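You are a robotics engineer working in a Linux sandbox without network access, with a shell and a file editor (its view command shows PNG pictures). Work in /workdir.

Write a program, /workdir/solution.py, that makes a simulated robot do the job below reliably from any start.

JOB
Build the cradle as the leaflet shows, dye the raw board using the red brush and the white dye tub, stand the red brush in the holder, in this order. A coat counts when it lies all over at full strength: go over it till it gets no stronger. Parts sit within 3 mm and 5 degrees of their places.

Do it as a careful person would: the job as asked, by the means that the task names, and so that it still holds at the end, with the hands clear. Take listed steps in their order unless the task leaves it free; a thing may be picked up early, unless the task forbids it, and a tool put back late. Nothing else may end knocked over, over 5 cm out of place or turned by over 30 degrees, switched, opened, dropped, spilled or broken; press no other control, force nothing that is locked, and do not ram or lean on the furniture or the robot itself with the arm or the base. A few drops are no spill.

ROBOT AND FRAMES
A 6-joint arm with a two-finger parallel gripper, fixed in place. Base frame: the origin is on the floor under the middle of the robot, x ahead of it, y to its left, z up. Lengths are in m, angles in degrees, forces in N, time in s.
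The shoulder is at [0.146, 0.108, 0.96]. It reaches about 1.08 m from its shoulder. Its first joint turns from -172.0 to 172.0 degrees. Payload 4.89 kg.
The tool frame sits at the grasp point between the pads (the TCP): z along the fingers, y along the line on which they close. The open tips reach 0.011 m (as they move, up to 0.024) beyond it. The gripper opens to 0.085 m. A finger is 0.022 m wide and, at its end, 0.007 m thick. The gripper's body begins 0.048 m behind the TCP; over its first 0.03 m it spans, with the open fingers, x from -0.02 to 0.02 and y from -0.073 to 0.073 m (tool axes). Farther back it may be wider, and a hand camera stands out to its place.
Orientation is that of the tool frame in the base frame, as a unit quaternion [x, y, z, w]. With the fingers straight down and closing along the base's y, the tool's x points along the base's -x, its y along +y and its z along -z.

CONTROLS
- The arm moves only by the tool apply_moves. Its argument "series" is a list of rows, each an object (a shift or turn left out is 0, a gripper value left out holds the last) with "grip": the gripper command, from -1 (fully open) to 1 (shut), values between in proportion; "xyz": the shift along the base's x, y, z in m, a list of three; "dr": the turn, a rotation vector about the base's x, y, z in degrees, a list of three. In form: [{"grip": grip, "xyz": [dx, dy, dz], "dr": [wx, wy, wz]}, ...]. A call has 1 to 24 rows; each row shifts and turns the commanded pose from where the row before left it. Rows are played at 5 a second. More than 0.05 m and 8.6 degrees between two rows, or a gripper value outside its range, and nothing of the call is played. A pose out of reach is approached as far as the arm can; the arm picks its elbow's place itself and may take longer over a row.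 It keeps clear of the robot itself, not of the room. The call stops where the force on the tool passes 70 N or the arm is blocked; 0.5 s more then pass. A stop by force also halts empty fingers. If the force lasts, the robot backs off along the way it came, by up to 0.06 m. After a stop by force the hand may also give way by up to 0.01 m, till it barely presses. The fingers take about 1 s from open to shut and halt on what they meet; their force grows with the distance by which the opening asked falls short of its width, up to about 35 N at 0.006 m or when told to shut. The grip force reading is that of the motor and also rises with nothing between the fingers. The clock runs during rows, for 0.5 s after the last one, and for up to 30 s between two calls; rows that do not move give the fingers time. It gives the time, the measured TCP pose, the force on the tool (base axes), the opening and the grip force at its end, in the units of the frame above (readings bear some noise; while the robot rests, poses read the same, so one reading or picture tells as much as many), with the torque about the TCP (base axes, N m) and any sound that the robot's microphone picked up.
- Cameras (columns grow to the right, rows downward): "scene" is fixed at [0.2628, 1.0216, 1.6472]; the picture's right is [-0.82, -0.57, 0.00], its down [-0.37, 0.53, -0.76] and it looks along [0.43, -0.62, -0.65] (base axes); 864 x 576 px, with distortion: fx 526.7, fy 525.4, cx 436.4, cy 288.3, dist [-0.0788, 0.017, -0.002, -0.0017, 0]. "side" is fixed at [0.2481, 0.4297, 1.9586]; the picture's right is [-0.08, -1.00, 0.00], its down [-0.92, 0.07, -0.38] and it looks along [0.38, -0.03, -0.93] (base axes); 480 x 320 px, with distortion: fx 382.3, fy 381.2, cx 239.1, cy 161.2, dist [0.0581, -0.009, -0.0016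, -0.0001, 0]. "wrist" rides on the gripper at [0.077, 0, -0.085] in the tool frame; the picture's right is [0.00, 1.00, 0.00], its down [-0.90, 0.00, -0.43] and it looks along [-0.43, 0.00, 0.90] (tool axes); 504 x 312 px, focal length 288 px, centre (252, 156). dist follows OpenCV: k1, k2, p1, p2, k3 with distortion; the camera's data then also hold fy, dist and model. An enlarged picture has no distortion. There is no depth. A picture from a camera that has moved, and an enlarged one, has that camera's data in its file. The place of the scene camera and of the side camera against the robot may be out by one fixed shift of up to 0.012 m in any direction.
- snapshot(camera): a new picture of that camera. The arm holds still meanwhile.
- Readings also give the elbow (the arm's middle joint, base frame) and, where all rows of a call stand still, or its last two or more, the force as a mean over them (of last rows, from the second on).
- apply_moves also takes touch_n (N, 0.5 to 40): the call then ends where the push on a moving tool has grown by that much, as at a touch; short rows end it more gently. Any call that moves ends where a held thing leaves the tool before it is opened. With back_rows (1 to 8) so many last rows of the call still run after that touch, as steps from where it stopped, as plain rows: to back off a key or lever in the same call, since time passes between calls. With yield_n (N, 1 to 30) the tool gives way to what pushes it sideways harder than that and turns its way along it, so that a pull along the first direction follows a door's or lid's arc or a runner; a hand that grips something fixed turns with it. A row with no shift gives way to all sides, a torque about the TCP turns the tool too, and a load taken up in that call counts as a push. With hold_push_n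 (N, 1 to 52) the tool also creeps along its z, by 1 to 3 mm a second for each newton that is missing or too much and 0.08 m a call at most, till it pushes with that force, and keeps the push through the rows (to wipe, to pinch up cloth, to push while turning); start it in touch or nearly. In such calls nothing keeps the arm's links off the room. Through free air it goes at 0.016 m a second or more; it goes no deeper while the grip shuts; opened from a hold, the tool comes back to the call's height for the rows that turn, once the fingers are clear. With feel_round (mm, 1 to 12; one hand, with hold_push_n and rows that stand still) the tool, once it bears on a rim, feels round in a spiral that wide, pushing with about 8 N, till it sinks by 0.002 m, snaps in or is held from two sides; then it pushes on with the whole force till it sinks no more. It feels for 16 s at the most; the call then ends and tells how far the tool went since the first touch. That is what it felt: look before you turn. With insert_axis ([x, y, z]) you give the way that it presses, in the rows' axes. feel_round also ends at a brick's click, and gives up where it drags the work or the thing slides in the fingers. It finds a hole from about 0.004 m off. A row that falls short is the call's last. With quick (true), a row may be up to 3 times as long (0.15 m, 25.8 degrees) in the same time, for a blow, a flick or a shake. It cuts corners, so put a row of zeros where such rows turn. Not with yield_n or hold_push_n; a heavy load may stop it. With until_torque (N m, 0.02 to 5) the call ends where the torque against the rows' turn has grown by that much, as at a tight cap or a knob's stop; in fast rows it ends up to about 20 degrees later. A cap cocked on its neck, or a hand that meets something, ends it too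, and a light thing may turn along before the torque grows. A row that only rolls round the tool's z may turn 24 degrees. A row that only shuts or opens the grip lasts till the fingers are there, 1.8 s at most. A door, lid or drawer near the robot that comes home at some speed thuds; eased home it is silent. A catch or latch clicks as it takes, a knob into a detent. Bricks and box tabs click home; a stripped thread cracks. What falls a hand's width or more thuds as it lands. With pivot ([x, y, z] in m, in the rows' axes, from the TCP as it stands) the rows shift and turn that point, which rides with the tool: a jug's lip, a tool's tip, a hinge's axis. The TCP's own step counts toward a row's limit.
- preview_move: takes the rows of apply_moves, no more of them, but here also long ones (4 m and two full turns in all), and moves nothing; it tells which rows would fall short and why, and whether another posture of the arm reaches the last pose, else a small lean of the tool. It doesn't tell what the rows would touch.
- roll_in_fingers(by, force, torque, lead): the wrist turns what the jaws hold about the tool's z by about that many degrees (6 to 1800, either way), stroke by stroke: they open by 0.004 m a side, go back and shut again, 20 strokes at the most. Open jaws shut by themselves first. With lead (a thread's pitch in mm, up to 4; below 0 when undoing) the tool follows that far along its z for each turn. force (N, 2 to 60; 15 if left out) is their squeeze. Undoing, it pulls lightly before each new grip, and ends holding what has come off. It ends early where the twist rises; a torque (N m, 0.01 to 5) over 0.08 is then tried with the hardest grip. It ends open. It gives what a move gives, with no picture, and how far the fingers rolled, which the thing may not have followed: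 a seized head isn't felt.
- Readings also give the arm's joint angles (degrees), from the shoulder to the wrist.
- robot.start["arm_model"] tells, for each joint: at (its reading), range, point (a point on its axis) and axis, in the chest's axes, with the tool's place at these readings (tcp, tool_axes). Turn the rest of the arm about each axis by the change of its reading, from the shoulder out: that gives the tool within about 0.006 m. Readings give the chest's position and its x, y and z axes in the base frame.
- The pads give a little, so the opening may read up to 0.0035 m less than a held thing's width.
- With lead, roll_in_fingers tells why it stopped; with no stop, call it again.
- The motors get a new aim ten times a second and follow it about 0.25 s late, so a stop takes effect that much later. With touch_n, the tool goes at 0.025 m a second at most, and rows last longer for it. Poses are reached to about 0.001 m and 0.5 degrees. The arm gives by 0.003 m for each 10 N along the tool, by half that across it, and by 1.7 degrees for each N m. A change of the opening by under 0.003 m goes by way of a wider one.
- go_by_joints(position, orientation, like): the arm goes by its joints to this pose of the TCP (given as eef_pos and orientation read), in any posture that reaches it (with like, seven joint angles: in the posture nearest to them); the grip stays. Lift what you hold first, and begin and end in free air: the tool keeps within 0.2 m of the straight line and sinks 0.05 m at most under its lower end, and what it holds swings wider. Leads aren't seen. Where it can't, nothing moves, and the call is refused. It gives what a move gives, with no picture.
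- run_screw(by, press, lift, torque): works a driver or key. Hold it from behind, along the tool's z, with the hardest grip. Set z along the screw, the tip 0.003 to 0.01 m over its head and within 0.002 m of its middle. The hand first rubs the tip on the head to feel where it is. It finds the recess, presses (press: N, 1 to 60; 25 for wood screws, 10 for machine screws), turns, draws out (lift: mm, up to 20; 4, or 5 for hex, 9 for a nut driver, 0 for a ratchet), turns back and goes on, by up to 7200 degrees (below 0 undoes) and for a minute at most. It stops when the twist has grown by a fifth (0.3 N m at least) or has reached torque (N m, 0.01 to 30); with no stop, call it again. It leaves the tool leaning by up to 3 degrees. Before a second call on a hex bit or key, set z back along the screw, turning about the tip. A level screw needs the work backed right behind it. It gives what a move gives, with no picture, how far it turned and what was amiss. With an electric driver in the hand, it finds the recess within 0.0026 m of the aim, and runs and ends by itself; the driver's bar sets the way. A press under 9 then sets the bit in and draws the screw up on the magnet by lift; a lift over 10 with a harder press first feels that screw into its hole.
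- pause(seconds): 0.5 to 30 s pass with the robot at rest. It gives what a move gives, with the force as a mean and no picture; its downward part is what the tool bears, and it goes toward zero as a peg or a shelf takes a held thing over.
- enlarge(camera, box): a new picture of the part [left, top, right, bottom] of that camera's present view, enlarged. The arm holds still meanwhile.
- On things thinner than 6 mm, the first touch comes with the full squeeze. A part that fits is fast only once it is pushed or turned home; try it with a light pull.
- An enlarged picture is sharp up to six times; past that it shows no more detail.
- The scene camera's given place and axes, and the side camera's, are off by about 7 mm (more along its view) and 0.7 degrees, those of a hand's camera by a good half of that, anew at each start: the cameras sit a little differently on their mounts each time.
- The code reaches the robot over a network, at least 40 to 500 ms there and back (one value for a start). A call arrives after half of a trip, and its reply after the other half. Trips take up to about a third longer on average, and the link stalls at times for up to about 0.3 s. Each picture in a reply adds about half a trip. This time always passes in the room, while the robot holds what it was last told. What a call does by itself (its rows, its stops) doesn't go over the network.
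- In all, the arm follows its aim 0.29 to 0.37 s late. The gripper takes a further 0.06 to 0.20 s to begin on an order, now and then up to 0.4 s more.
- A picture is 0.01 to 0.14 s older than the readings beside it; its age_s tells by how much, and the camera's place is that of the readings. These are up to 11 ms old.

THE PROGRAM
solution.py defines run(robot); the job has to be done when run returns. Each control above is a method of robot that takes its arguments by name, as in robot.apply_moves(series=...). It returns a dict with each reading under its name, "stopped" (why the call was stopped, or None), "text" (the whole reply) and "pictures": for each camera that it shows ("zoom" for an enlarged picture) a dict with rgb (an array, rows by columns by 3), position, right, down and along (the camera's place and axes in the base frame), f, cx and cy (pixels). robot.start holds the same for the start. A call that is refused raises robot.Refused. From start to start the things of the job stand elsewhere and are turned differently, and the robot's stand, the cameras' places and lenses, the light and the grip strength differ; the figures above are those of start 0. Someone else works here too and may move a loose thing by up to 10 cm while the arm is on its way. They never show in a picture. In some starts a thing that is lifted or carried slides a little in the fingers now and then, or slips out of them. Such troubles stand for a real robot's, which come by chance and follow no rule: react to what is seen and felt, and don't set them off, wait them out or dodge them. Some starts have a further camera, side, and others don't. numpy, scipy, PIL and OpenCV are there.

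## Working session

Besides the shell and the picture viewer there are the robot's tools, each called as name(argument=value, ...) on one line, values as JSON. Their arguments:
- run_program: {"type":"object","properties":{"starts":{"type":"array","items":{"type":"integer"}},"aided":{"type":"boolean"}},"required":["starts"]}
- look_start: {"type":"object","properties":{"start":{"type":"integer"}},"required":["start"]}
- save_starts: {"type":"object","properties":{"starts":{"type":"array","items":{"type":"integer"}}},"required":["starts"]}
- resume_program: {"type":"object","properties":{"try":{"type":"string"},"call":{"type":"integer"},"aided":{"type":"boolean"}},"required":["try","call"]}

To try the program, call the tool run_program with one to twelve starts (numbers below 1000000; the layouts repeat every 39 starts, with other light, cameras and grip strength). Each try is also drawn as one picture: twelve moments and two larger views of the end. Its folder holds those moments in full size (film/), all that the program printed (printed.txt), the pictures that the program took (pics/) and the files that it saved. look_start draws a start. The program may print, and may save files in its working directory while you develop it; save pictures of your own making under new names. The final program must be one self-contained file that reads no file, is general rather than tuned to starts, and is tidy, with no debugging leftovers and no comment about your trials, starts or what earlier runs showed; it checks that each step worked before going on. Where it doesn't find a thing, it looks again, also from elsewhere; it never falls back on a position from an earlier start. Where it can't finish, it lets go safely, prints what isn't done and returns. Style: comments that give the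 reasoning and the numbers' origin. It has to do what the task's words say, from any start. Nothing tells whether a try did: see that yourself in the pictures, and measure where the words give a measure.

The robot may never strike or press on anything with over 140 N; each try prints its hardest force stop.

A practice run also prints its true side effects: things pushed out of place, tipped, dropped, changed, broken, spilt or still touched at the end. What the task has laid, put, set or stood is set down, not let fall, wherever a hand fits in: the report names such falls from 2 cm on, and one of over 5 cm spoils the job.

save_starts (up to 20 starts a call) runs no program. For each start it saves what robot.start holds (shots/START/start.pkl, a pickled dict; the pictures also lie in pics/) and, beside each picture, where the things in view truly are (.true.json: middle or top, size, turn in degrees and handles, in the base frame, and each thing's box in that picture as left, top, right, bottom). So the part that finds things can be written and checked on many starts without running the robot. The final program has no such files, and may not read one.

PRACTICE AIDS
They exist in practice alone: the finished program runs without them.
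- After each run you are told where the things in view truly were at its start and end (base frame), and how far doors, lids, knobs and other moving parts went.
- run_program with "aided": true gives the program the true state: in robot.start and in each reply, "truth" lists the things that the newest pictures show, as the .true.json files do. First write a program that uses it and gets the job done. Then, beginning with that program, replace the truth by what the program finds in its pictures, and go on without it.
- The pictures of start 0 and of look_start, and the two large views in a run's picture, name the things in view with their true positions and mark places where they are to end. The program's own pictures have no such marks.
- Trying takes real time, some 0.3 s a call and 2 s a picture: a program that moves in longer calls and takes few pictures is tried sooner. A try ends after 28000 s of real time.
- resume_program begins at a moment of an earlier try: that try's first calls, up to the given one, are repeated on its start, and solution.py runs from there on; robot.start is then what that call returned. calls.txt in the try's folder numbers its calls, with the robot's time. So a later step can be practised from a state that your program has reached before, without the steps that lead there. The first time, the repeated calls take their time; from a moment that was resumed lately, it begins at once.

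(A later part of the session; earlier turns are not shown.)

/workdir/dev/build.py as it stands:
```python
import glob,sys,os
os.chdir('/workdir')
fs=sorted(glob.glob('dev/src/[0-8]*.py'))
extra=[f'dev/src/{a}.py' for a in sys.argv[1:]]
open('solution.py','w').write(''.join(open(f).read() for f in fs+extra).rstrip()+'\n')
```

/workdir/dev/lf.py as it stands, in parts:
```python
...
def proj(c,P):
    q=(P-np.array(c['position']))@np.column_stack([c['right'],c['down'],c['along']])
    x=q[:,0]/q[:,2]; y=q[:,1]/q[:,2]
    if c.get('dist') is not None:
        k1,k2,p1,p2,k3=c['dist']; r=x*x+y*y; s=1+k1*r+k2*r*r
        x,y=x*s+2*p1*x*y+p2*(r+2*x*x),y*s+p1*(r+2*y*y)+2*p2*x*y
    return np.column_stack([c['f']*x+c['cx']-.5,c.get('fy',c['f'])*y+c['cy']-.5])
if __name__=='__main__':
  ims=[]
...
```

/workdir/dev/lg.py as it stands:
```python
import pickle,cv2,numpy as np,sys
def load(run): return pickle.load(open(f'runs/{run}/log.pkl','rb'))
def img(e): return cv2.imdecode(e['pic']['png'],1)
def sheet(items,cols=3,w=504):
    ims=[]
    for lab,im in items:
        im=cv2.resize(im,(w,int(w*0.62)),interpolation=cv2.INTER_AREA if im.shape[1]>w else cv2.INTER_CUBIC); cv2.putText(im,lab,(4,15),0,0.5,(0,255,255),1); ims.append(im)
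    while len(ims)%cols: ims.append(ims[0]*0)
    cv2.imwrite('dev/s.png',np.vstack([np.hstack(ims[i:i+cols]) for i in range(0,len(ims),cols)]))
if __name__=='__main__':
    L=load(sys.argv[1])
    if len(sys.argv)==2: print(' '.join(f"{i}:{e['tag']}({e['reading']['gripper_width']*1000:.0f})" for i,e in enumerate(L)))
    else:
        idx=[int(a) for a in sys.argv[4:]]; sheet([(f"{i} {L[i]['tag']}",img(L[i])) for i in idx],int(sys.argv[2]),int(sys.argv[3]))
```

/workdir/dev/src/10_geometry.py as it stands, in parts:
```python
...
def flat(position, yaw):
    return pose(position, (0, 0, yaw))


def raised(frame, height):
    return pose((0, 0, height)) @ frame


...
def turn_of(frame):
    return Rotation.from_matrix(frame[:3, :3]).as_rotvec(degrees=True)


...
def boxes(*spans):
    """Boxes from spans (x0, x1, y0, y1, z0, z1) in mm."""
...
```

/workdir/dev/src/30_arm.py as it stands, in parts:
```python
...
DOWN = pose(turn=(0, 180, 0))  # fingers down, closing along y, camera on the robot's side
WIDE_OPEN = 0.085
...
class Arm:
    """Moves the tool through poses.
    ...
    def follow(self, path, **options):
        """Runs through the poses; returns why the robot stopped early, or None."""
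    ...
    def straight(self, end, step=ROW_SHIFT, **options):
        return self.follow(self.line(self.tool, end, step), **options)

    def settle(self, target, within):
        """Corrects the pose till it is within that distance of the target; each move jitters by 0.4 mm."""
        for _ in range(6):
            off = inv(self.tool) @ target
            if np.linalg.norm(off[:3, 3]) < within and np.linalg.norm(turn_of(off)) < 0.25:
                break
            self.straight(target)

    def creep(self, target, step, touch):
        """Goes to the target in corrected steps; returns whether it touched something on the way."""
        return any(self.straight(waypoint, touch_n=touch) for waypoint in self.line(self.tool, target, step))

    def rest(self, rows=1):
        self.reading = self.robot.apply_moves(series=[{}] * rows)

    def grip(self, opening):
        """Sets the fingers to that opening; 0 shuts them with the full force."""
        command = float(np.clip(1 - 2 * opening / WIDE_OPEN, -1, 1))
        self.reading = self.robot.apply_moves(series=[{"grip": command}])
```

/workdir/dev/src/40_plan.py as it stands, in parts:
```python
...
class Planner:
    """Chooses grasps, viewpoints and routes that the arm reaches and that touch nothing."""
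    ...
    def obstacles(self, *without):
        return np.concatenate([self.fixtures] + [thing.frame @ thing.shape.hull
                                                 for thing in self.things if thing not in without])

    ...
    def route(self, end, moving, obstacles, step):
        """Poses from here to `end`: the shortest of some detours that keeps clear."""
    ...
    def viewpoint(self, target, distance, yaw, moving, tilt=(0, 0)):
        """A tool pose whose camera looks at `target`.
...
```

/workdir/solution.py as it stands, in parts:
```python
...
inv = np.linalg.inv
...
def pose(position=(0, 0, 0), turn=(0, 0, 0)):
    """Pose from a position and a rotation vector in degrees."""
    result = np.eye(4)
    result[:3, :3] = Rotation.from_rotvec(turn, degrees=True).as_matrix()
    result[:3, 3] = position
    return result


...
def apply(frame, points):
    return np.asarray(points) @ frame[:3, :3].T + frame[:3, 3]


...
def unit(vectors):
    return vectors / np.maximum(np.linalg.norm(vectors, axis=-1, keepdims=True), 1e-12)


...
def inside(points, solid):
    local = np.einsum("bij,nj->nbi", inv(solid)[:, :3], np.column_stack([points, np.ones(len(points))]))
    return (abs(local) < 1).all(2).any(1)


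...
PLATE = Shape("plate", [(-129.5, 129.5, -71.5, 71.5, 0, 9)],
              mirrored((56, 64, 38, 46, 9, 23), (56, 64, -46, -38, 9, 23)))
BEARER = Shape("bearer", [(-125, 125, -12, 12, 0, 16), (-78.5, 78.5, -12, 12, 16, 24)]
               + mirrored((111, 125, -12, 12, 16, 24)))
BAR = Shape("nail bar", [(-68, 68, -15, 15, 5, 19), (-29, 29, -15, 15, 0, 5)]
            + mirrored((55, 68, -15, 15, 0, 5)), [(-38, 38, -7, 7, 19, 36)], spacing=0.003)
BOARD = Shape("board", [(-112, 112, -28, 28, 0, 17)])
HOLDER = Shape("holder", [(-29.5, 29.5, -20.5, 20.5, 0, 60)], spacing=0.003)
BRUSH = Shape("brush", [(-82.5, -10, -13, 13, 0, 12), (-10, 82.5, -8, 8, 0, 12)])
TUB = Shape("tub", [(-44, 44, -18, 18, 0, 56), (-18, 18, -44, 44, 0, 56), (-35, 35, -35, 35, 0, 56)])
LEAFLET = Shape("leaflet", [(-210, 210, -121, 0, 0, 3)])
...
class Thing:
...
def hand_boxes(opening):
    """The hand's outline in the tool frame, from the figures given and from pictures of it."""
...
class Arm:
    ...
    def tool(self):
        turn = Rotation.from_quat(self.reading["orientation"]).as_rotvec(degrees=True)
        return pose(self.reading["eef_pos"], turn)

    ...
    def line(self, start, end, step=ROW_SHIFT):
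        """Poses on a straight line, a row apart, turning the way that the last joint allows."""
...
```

```bash
cd /workdir; cat > dev/cols.py <<'E'
import sys,pickle; sys.path[:0]=['.','dev']
from solution import *
from lf import proj
import lg
def feat(rgb):
    l=np.log(cv2.GaussianBlur(np.asarray(rgb,np.float32),(0,0),0.8)+4); return np.stack([l[...,0]-l[...,1],l[...,1]-l[...,2],l.mean(-1)],-1)
def white(f):
    f=f[:200].reshape(-1,3); ok=(np.hypot(f[:,0],f[:,1])<0.2); f=f[ok]; f=f[f[:,2]>np.percentile(f[:,2],60)]; return np.median(f,0)
def hidden(cam,P,B):
    I=inv(B); o=I[:,:3,:3]@cam+I[:,:3,3]; d=np.einsum('bij,nj->nbi',I[:,:3,:3],P-cam)
    with np.errstate(all='ignore'): a,b=(-1-o)/d,(1-o)/d
    n,f=np.minimum(a,b).max(2),np.maximum(a,b).min(2); return ((n<f)&(n<0.995)&(f>0)).any(1)
rng=np.random.default_rng(0); D={}
S={s.name:s for s in (PLATE,BEARER,BAR,BOARD,TUB,HOLDER,BRUSH,LEAFLET)}
for run in ('014_start4','014_start6','014_start11','014_start23'):
    L=lg.load(run); W=np.median([white(feat(lg.img(e)[:,:,::-1])) for e in L[:3]],0)
    for e in L[:48]:
        if e['cam']!='wrist': continue
        c=e['pic']; F=feat(lg.img(e)[:,:,::-1])-W; cam=np.array(c['position']); r=e['reading']
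        tool=pose(r['eef_pos'],Rotation.from_quat(r['orientation']).as_rotvec(degrees=True))
        T=[Thing(S[a],b) for a,b in e['things']]; B=np.concatenate([t.frame@t.shape.hull@np.diag([1.0,1,1,1]) for t in T if t.shape is not BRUSH]+[tool@hand_boxes(r['gripper_width'])[3:]])
        def add(n,P):
            uv=proj(c,P); ok=(uv[:,0]>2)&(uv[:,0]<500)&(uv[:,1]>2)&(uv[:,1]<310)&~hidden(cam,P,B)&((P-cam)@c['along']>0)
            u=uv[ok].round().astype(int); D.setdefault(n,[]).extend(F[u[:,1],u[:,0]])
        for t in T:
            if t.shape in(LEAFLET,TUB,BRUSH): continue
            box=t.shape.solid[1 if t.shape is BEARER else 0]
            for ax,sg in ((2,1),(1,1),(1,-1),(0,1),(0,-1)):
                q=rng.uniform(-.6,.6,(20,3)); q[:,ax]=sg; P=apply(t.frame@box,q)
                if t.shape is BEARER and ax==0: continue
                n=unit((t.frame@box)[:3,ax]*sg)
                if unit(cam-P[0])@n>0.4: add(t.shape.name+(' top' if ax==2 else ' side'),P)
        add('bench',np.column_stack([rng.uniform(-.2,.07,100),rng.uniform(-.6,.5,100),np.zeros(100)])+T[0].place)
        add('floor',np.column_stack([rng.uniform(-.45,-.28,30),rng.uniform(-.6,.5,30),np.zeros(30)])+T[0].place)
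        red=F.reshape(-1,3); red=red[(red[:,0]>0.35)&(red[:,1]<0.3*red[:,0])]
        if len(red): D.setdefault('red',[]).extend(red[rng.integers(len(red),size=20)])
ims=[]
for n,v in sorted(D.items()):
    v=np.array(v); h=np.degrees(np.arctan2(v[:,1],v[:,0])); s=np.hypot(v[:,0],v[:,1])
    p=lambda x,r:np.percentile(x,[3,15,50,85,97]).round(r)
    print(f'{n:14}',len(v),'hue',p(h,0),'sat',p(s,2),'L',p(v[:,2],2))
    im=np.full((240,480,3),255,np.uint8)
    for k in range(0,11): cv2.line(im,(0,k*24),(480,k*24),(220,220,220)); cv2.line(im,(k*24,0),(k*24,240),(220,220,220)); cv2.line(im,(240+k*24,0),(240+k*24,240),(220,220,220))
    for a,b,l in zip(h,s,v[:,2]):
        y=int((0.4-l)*120)
        if 0<=y<240:
            if 0<=a<100: im[y,int(a*2.4)]=(0,0,200)
            if b<0.5: im[y,240+int(b*480)]=(200,0,0)
    cv2.putText(im,n,(4,15),0,0.5,(0,0,0),1); ims.append(cv2.copyMakeBorder(im,2,2,2,2,0))
while len(ims)%3: ims.append(ims[0]*0)
cv2.imwrite('dev/s.png',np.vstack([np.hstack(ims[i:i+3]) for i in range(0,len(ims),3)]))
E
python3 dev/cols.py
```

```text
bearer side    831 hue [42. 44. 47. 49. 51.] sat [0.19 0.25 0.34 0.45 0.5 ] L [-1.57 -1.44 -1.1  -0.47 -0.06]
bearer top     2971 hue [44. 45. 47. 49. 51.] sat [0.19 0.2  0.21 0.23 0.25] L [-0.97 -0.39 -0.15 -0.05  0.02]
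bench          2199 hue [-166. -125.    8.   69.  161.] sat [0.   0.01 0.01 0.04 0.14] L [-0.77 -0.35 -0.09  0.04  0.12]
board side     750 hue [42. 55. 58. 61. 63.] sat [0.02 0.17 0.28 0.33 0.38] L [-1.13 -0.9  -0.61 -0.26 -0.03]
board top      1089 hue [58. 59. 61. 62. 64.] sat [0.2  0.21 0.22 0.24 0.26] L [-0.28 -0.17 -0.06  0.03  0.09]
floor          186 hue [-134.   44.   62.   75.   94.] sat [0.03 0.04 0.06 0.18 0.45] L [-2.83 -1.69 -0.92 -0.58 -0.46]
holder side    763 hue [54. 58. 61. 63. 64.] sat [0.24 0.35 0.37 0.39 0.44] L [-1.58 -1.17 -0.97 -0.78 -0.61]
holder top     786 hue [10. 15. 59. 63. 66.] sat [0.14 0.27 0.32 0.78 0.98] L [-1.68 -1.34 -0.97 -0.54 -0.39]
nail bar side  1000 hue [48. 54. 60. 63. 65.] sat [0.08 0.21 0.33 0.39 0.44] L [-1.65 -1.32 -1.07 -0.65 -0.25]
nail bar top   329 hue [54. 59. 62. 65. 68.] sat [0.22 0.28 0.31 0.33 0.36] L [-1.28 -0.8  -0.48 -0.33 -0.24]
plate side     643 hue [-106.   17.   42.   49.   79.] sat [0.01 0.02 0.14 0.2  0.28] L [-1.83 -1.23 -0.69 -0.41 -0.24]
plate top      1288 hue [35. 39. 43. 47. 49.] sat [0.13 0.15 0.17 0.19 0.24] L [-1.29 -0.92 -0.7  -0.57 -0.45]
red            1340 hue [-4.  1.  7. 15. 17.] sat [0.37 0.44 0.88 1.07 1.75] L [-3.01 -1.81 -1.45 -1.14 -0.88]
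```

View /workdir/dev/s.png

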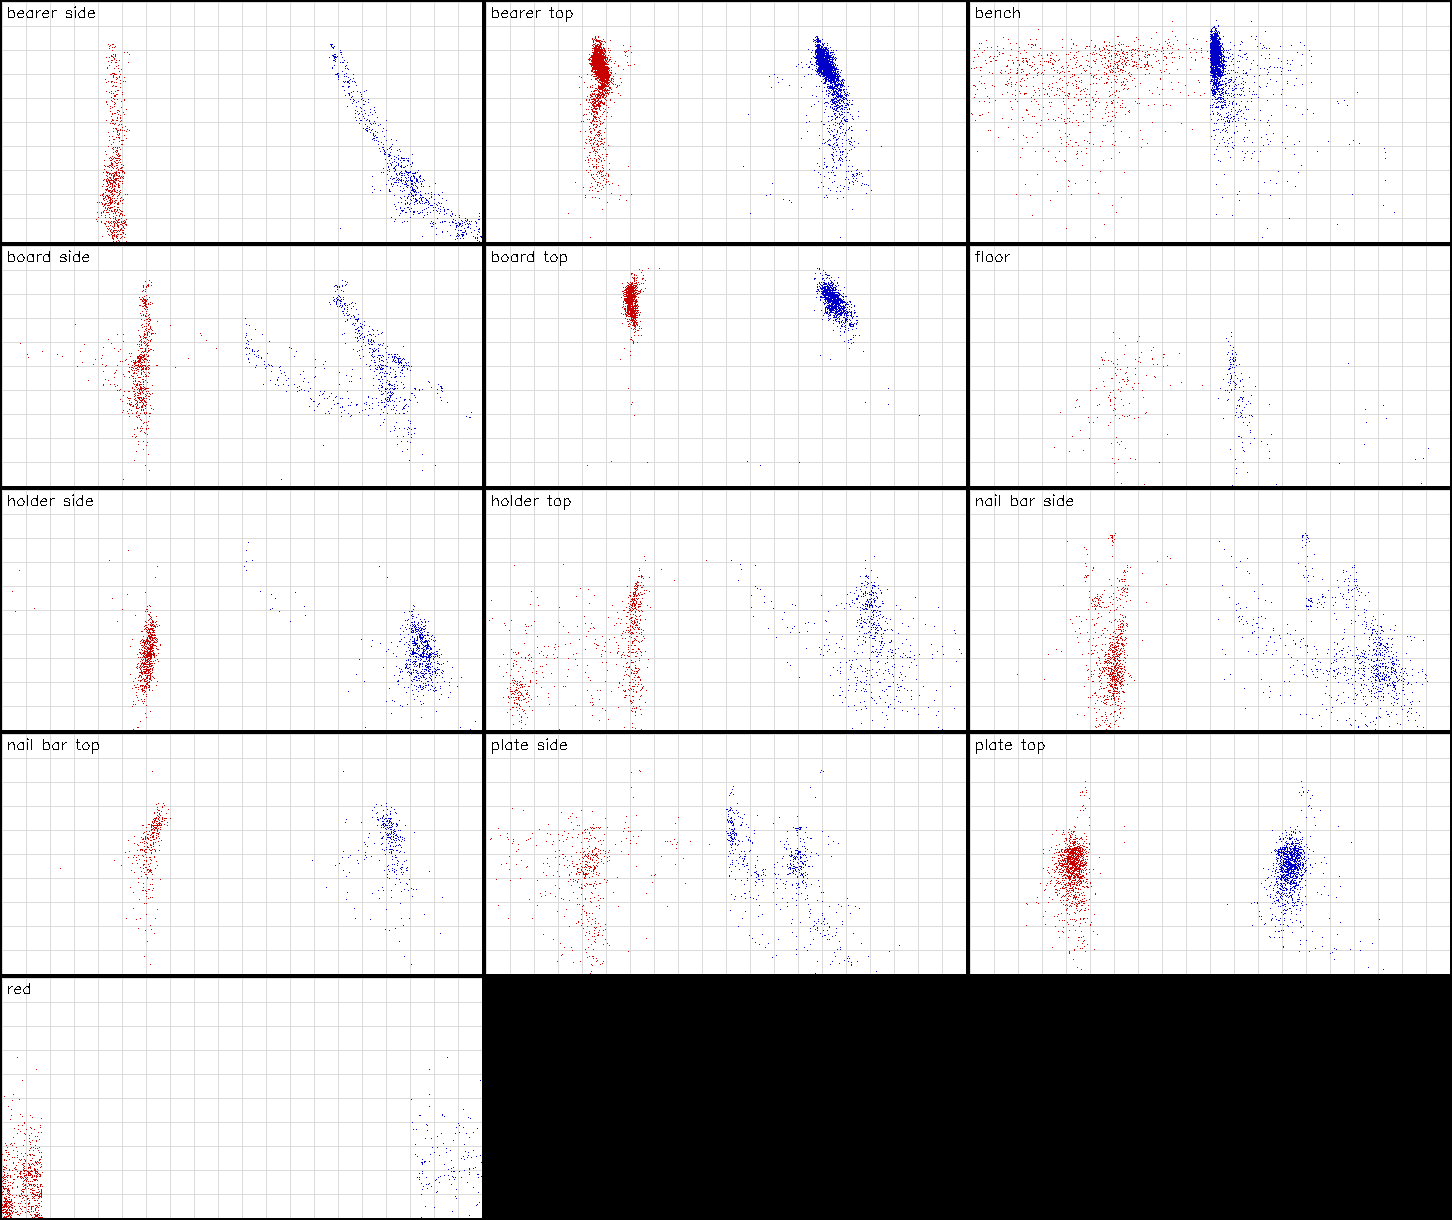

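```bash
cd /workdir; cat > dev/src/93_brush.py <<'E'
import pickle
def camframe(c):
    T=np.eye(4); T[:3,:4]=np.column_stack([c['right'],c['down'],c['along'],c['position']]); T[:3,:3]=Rotation.from_matrix(T[:3,:3]).as_matrix(); return T
class E0: pass
def run(robot):
    arm=Arm(robot); e=E0(); e.mount=inv(arm.tool)@camframe(robot.start['pictures']['wrist']); P=Planner(arm,e); P.bench=0.8
    h=[x for x in robot.start['truth'] if 'brush' in x['name']][0]['centre']; log=[]
    pl=Thing(PLATE,flat((h[0]-0.0228,h[1]+0.305,0.8),90)); STAND=pose((0,0,0.0825),(0,-90,0))@pose((0,0,-0.006))
    P.things=[pl,Thing(HOLDER,flat((h[0],h[1],0.8),0)),Thing(BRUSH,flat((h[0],h[1],0.804),90)@STAND),Thing(LEAFLET,flat((h[0]-0.058,h[1]+0.665,0.8),90))]
    P.fixtures=pl.frame@boxes((-1500,1000,-1000,300,-100,-10),(-1500,1000,-1000,-95,0,40),(-1500,1000,-1000,-210,0,150))
    def snap(tag,cam='wrist',box=None):
        r=robot.enlarge(camera=cam,box=box) if box else robot.snapshot(camera=cam); p=dict(r['pictures']['zoom' if box else cam]); rgb=p.pop('rgb'); p['png']=cv2.imencode('.png',rgb[:,:,::-1])[1]
        log.append(dict(tag=tag,cam=cam,pic=p,reading={k:v for k,v in arm.reading.items() if k not in('pictures','text')},truth=r.get('truth'),things=[(t.shape.name,t.frame.copy()) for t in P.things],held=None)); pickle.dump(log,open('log.pkl','wb'))
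    def go(t): print(arm.follow(P.route(t,hand_boxes(arm.opening),P.obstacles(),0.04)),((arm.tool[:3,3]-t[:3,3])*1000).round(1),turn_of(inv(t)@arm.tool).round(2))
    for y in (-0.2,0.15,0.5): arm.straight(pose((0.55,y,1.25),(0,-15,0))@DOWN); arm.rest(); snap('survey')
    for yaw,tilt in ((0,(0,-20)),(-90,(0,0)),(90,(0,0)),(90,(25,0)),(-90,(-25,0))):
        go(P.viewpoint(pl.place,0.32,yaw,hand_boxes(arm.opening),tilt)); snap('calib')
    g=pose((-0.002,0,0.130),(0,-25,0))@DOWN; home=flat((h[0],h[1],0.804),0)
    arm.grip(0.03); go(raised(home@g,0.07)); arm.settle(raised(home@g,0.07),0.0005); print(((arm.tool-raised(home@g,0.07))[:3,3]*1000).round(1)); print(arm.creep(home@g,0.02,8)); arm.settle(home@g,0.0005); arm.grip(0); print(arm.opening)
    arm.creep(raised(home@g,0.09),0.02,15); P.things.pop(2)
    snap('held'); 
    # lay the brush flat on the bench to the right
    spot=flat((h[0]-0.12,-0.3,0.8),0)
    up=spot@pose((0.06,0,0.14))@g; go(raised(up,0.05)); arm.straight(spot@pose((-0.04,0,0.03),(0,60,0))@g); arm.rest(); snap('tilted','scene')
    arm.straight(spot@pose((-0.04,0,0.004),(0,70,0))@g,touch_n=4); arm.grip(WIDE_OPEN); arm.straight(raised(arm.tool,0.15)); snap('dropped','scene')
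    b=[x for x in log[-1]['truth'] if x['name']=='red brush']; print(b); c=np.array(b[0]['centre'])
    for yaw,tilt in ((0,(0,0)),(-90,(0,0)),(-90,(0,-40)),(0,(35,0))):
        go(P.viewpoint(c,0.26,yaw,hand_boxes(arm.opening),tilt)); snap('lying'); snap('zoom','wrist',[140,40,364,250])
    print(' '*1700)
E
python3 dev/build.py 93_brush
```

```text
(no output)
```

run_program(starts=[0], aided=true)

```text
start 0: the program ran to its end; ended at 93 s after 66 calls; force stops 0; side effects: none; picture: runs/017_start0/film.png
truly, at the start (base frame, m): notched bearer middle [0.573, 0.597, 0.812], turned 92.0 degrees; short nail bar middle [0.613, 0.009, 0.818], turned 0.0 degrees; notched bearer middle [0.67, 0.578, 0.812], turned -86.0 degrees; short nail bar middle [0.667, 0.042, 0.818], turned 1.0 degrees; raw board middle [0.615, 0.274, 0.808], turned -95.0 degrees; red brush middle [0.778, -0.015, 0.886], turned -90.0 degrees; white dye tub middle [0.777, 0.097, 0.828], turned -91.0 degrees; holder top [0.778, -0.015, 0.804], turned -90.0 degrees
truly, at the end (base frame, m): notched bearer middle [0.573, 0.597, 0.812], turned 92.0 degrees; short nail bar middle [0.613, 0.009, 0.818], turned 0.0 degrees; notched bearer middle [0.67, 0.578, 0.812], turned -86.0 degrees; short nail bar middle [0.667, 0.042, 0.818], turned 1.0 degrees; raw board middle [0.615, 0.274, 0.808], turned -95.0 degrees; red brush middle [0.699, -0.3, 0.813], turned -90.0 degrees; white dye tub middle [0.777, 0.097, 0.828], turned -91.0 degrees; holder top [0.778, -0.015, 0.804], turned -90.0 degrees; sanding block middle [0.885, -0.54, 0.815], turned -82.0 degrees; dyed maple slat middle [0.91, -0.095, 0.828], turned -90.0 degrees; foam brush middle [0.98, -0.608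, 0.807], turned 82.0 degrees; raw test board middle [0.885, -0.725, 0.807], turned -88.0 degrees; dye pot middle [1.116, -0.37, 0.86], turned -90.0 degrees
None [ 1.4 -1.9 -1.2] [0.23 0.26 0.01]
None [1.7 2.1 1.2] [ 0.29 -0.33 -0.19]
None [-0.5 -1.5  0.8] [-0.19 -0.17 -0.29]
None [ 1.2  1.  -1.3] [0.17 0.29 0.16]
None [ 0.5  1.3 -1.9] [ 0.08 -0.12 -0.  ]
None [-1.4  0.3  1. ] [ 0.02 -0.29  0.11]
[ 0.7 -0.3 -1.2]
False
0.0119
None [1.6 0.2 2. ] [ 0.02 -0.07  0.11]
[{'name': 'red brush', 'centre': [0.699, -0.3, 0.813], 'size': [0.012, 0.028, 0.165], 'yaw': -90.0, 'tilt': 94, 'foot_top_z': [0.794, 0.832]}]
None [ 0.9  1.7 -0.1] [-0.11  0.24 -0.02]
None [ 0.9 -3.4  0.6] [-0.06 -0.17 -0.1 ]
None [ 1.6  1.  -0.9] [0.09 0.06 0.02]
None [-2.6  1.1 -0.8] [0.17 0.12 0.03]
```

```bash
cd /workdir; sed -n 15,40p runs/017_start0/calls.txt | cut -c1-220; python3 dev/lg.py 017_start0; python3 dev/lg.py 017_start0 3 600 3 4 5 6 7 11 12 14 16 18 15 17
```

```text
15 25.1 s apply_moves
16 25.2 s snapshot
17 27.0 s apply_moves
18 27.1 s snapshot
19 32.7 s apply_moves
20 34.1 s apply_moves
21 34.2 s snapshot
22 36.2 s apply_moves
23 41.1 s apply_moves
24 42.1 s apply_moves
25 43.0 s apply_moves
26 43.9 s apply_moves
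27 44.8 s apply_moves
28 45.8 s apply_moves
29 46.7 s apply_moves
30 48.1 s apply_moves
31 49.6 s apply_moves
32 51.0 s apply_moves
33 52.4 s apply_moves
34 53.3 s apply_moves
35 54.2 s apply_moves
36 55.2 s apply_moves
37 56.3 s apply_moves
38 57.2 s apply_moves
39 58.1 s apply_moves
40 59.7 s apply_moves
0:survey(85) 1:survey(85) 2:survey(85) 3:calib(85) 4:calib(85) 5:calib(85) 6:calib(85) 7:calib(85) 8:held(12) 9:tilted(12) 10:dropped(85) 11:lying(85) 12:zoom(85) 13:lying(85) 14:zoom(85) 15:lying(85) 16:zoom(85) 17:lying(85) 18:zoom(85)
```

View /workdir/dev/s.png

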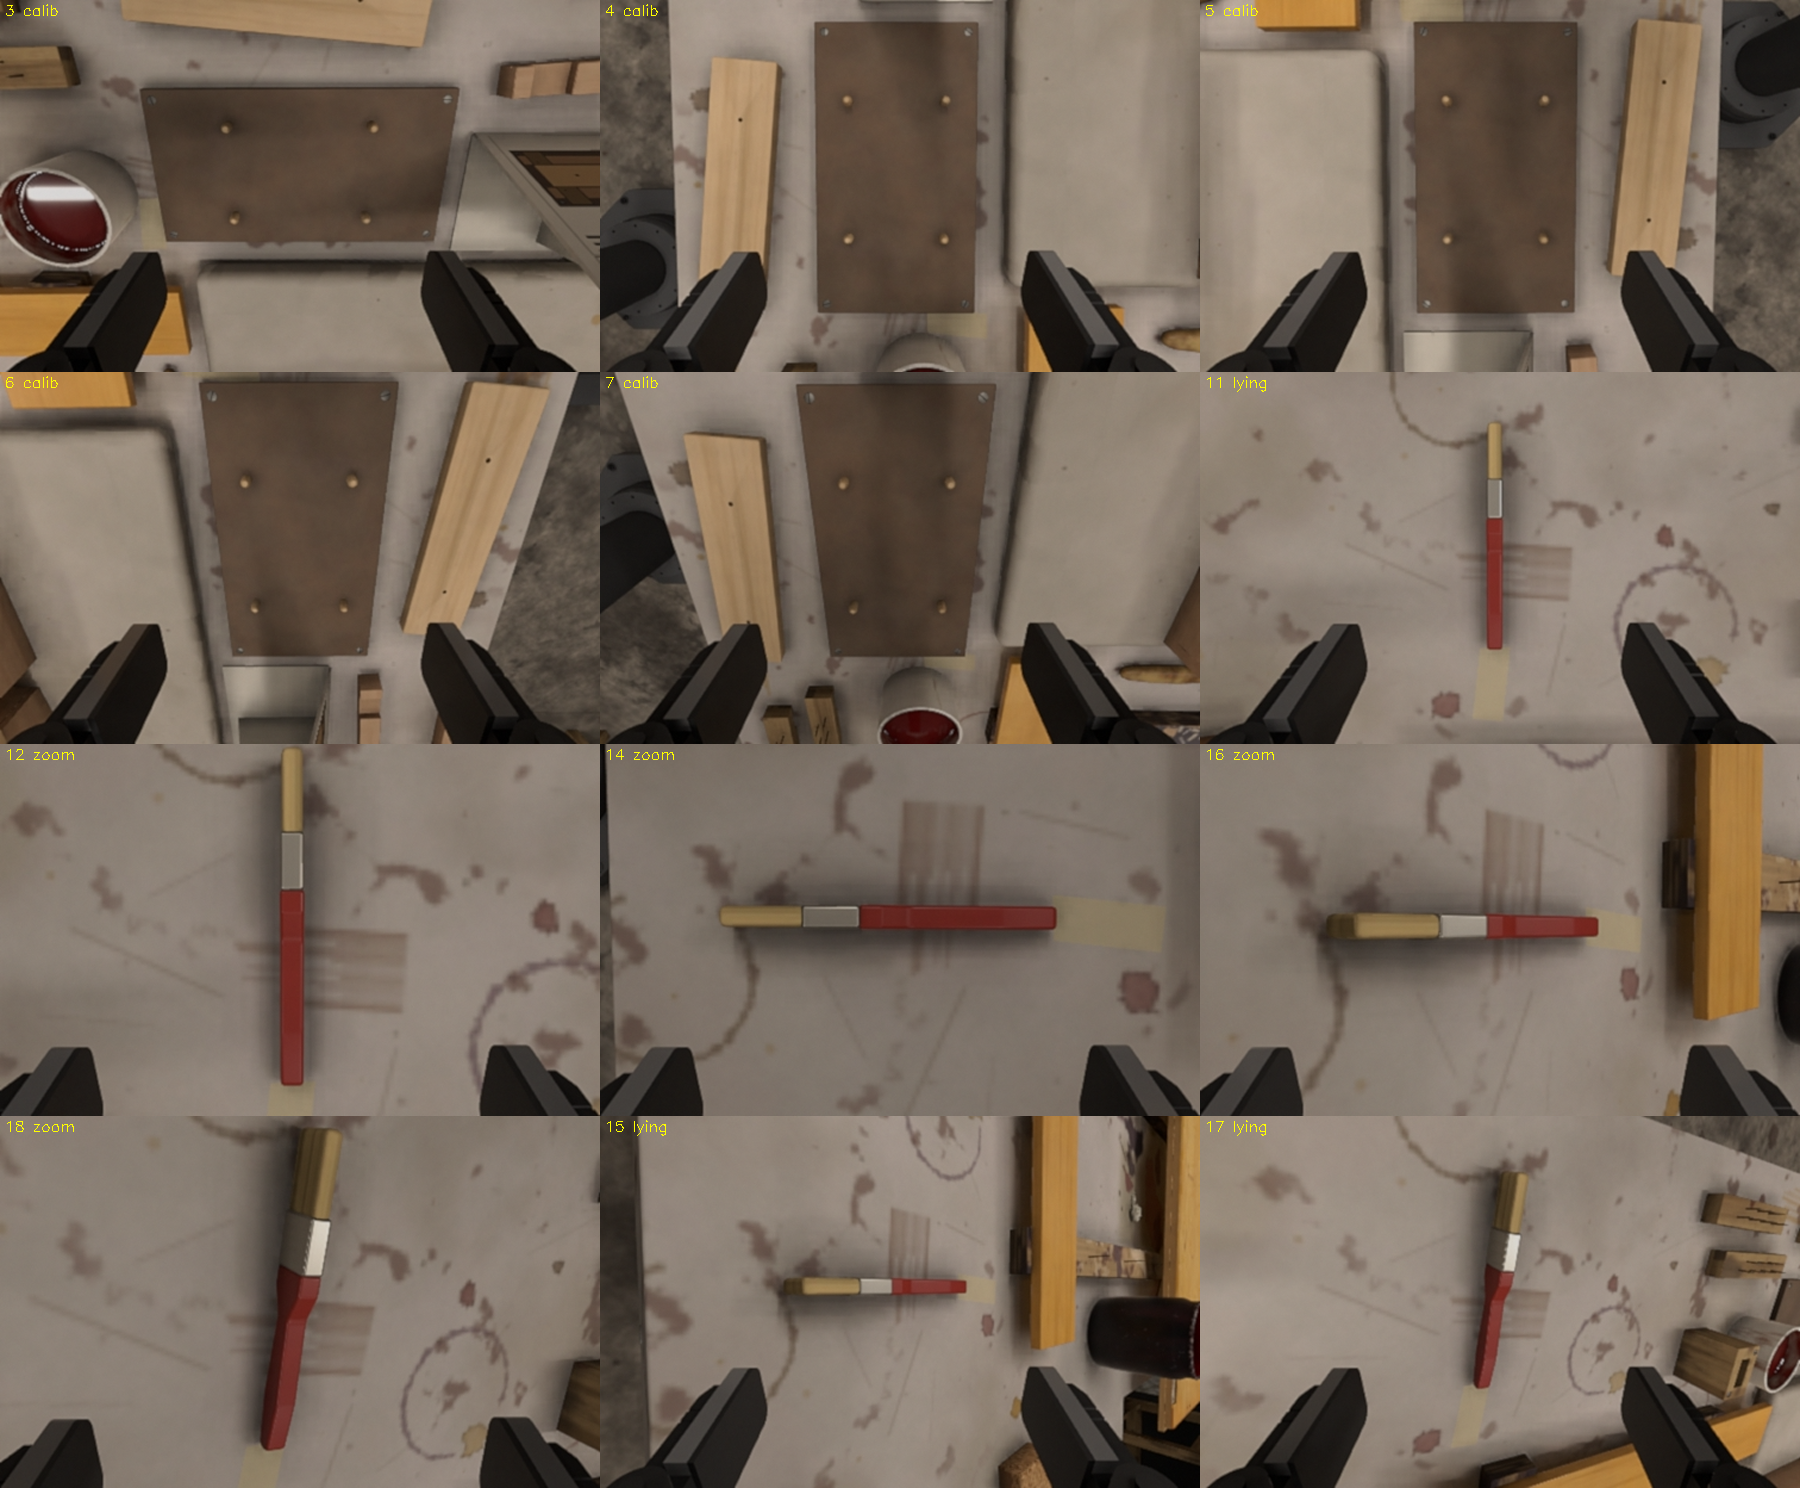

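```bash
cd /workdir; cat > dev/rect.py <<'E'
import sys; sys.path[:0]=['.','dev']
import numpy as np,cv2,lg
from lf import proj
def plane(e,o,ex,ey,x0,x1,y0,y1,res,grid=10,gam=0.8):
    xs=np.arange(x0,x1,res)+res/2; ys=np.arange(y0,y1,res)+res/2; X,Y=np.meshgrid(xs,ys)
    P=np.array(o)+(X.ravel()[:,None]*np.array(ex)+Y.ravel()[:,None]*np.array(ey))/1000
    uv=proj(e['pic'],P).astype(np.float32)
    im=cv2.remap(lg.img(e),uv[:,0].reshape(X.shape),uv[:,1].reshape(X.shape),cv2.INTER_CUBIC); im=(255*(im/255.)**gam).astype(np.uint8); ov=im.copy()
    for k in range(int(np.ceil(x0/grid)),int(x1/grid)+1):
        u=int(round((k*grid-x0)/res)); cv2.line(ov,(u,0),(u,im.shape[0]),(255,255,0),1); cv2.putText(im,str(k*grid),(u-10,12),0,0.4,(0,255,255),1)
    for k in range(int(np.ceil(y0/grid)),int(y1/grid)+1):
        v=int(round((k*grid-y0)/res)); cv2.line(ov,(0,v),(im.shape[1],v),(255,255,0),1); cv2.putText(im,str(k*grid),(0,v+4),0,0.4,(0,255,255),1)
    return cv2.addWeighted(im,0.8,ov,0.2,0)
def save(ims):
    W=max(i.shape[1] for i in ims); cv2.imwrite('dev/s.png',np.vstack([np.pad(i,((0,4),(0,W-i.shape[1]),(0,0))) for i in ims]))
if __name__=='__main__':
    L=lg.load('017_start0'); a=np.radians(-4); ex=[np.cos(a),0,np.sin(a)]; ez=[-np.sin(a),0,np.cos(a)]; c=np.array([0.699,-0.3,0.813])
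    t=np.radians(15)
    save([plane(L[18],c+(0,-0.0055,0),ex,ez,-100,100,-25,25,0.15,5),plane(L[18],c+(0,0.0055,0),ex,ez,-100,100,-25,25,0.15,5),plane(L[14],c+(0,0,0.011),ex,[0,1,0],-100,100,-15,15,0.15,5),
      plane(L[2],[0.72,0.65,0.8],[0,-1,0],[-np.sin(t),0,-np.cos(t)],-240,240,-330,30,0.45,20,0.6)])
E
python3 dev/rect.py
```

```text
(no output)
```

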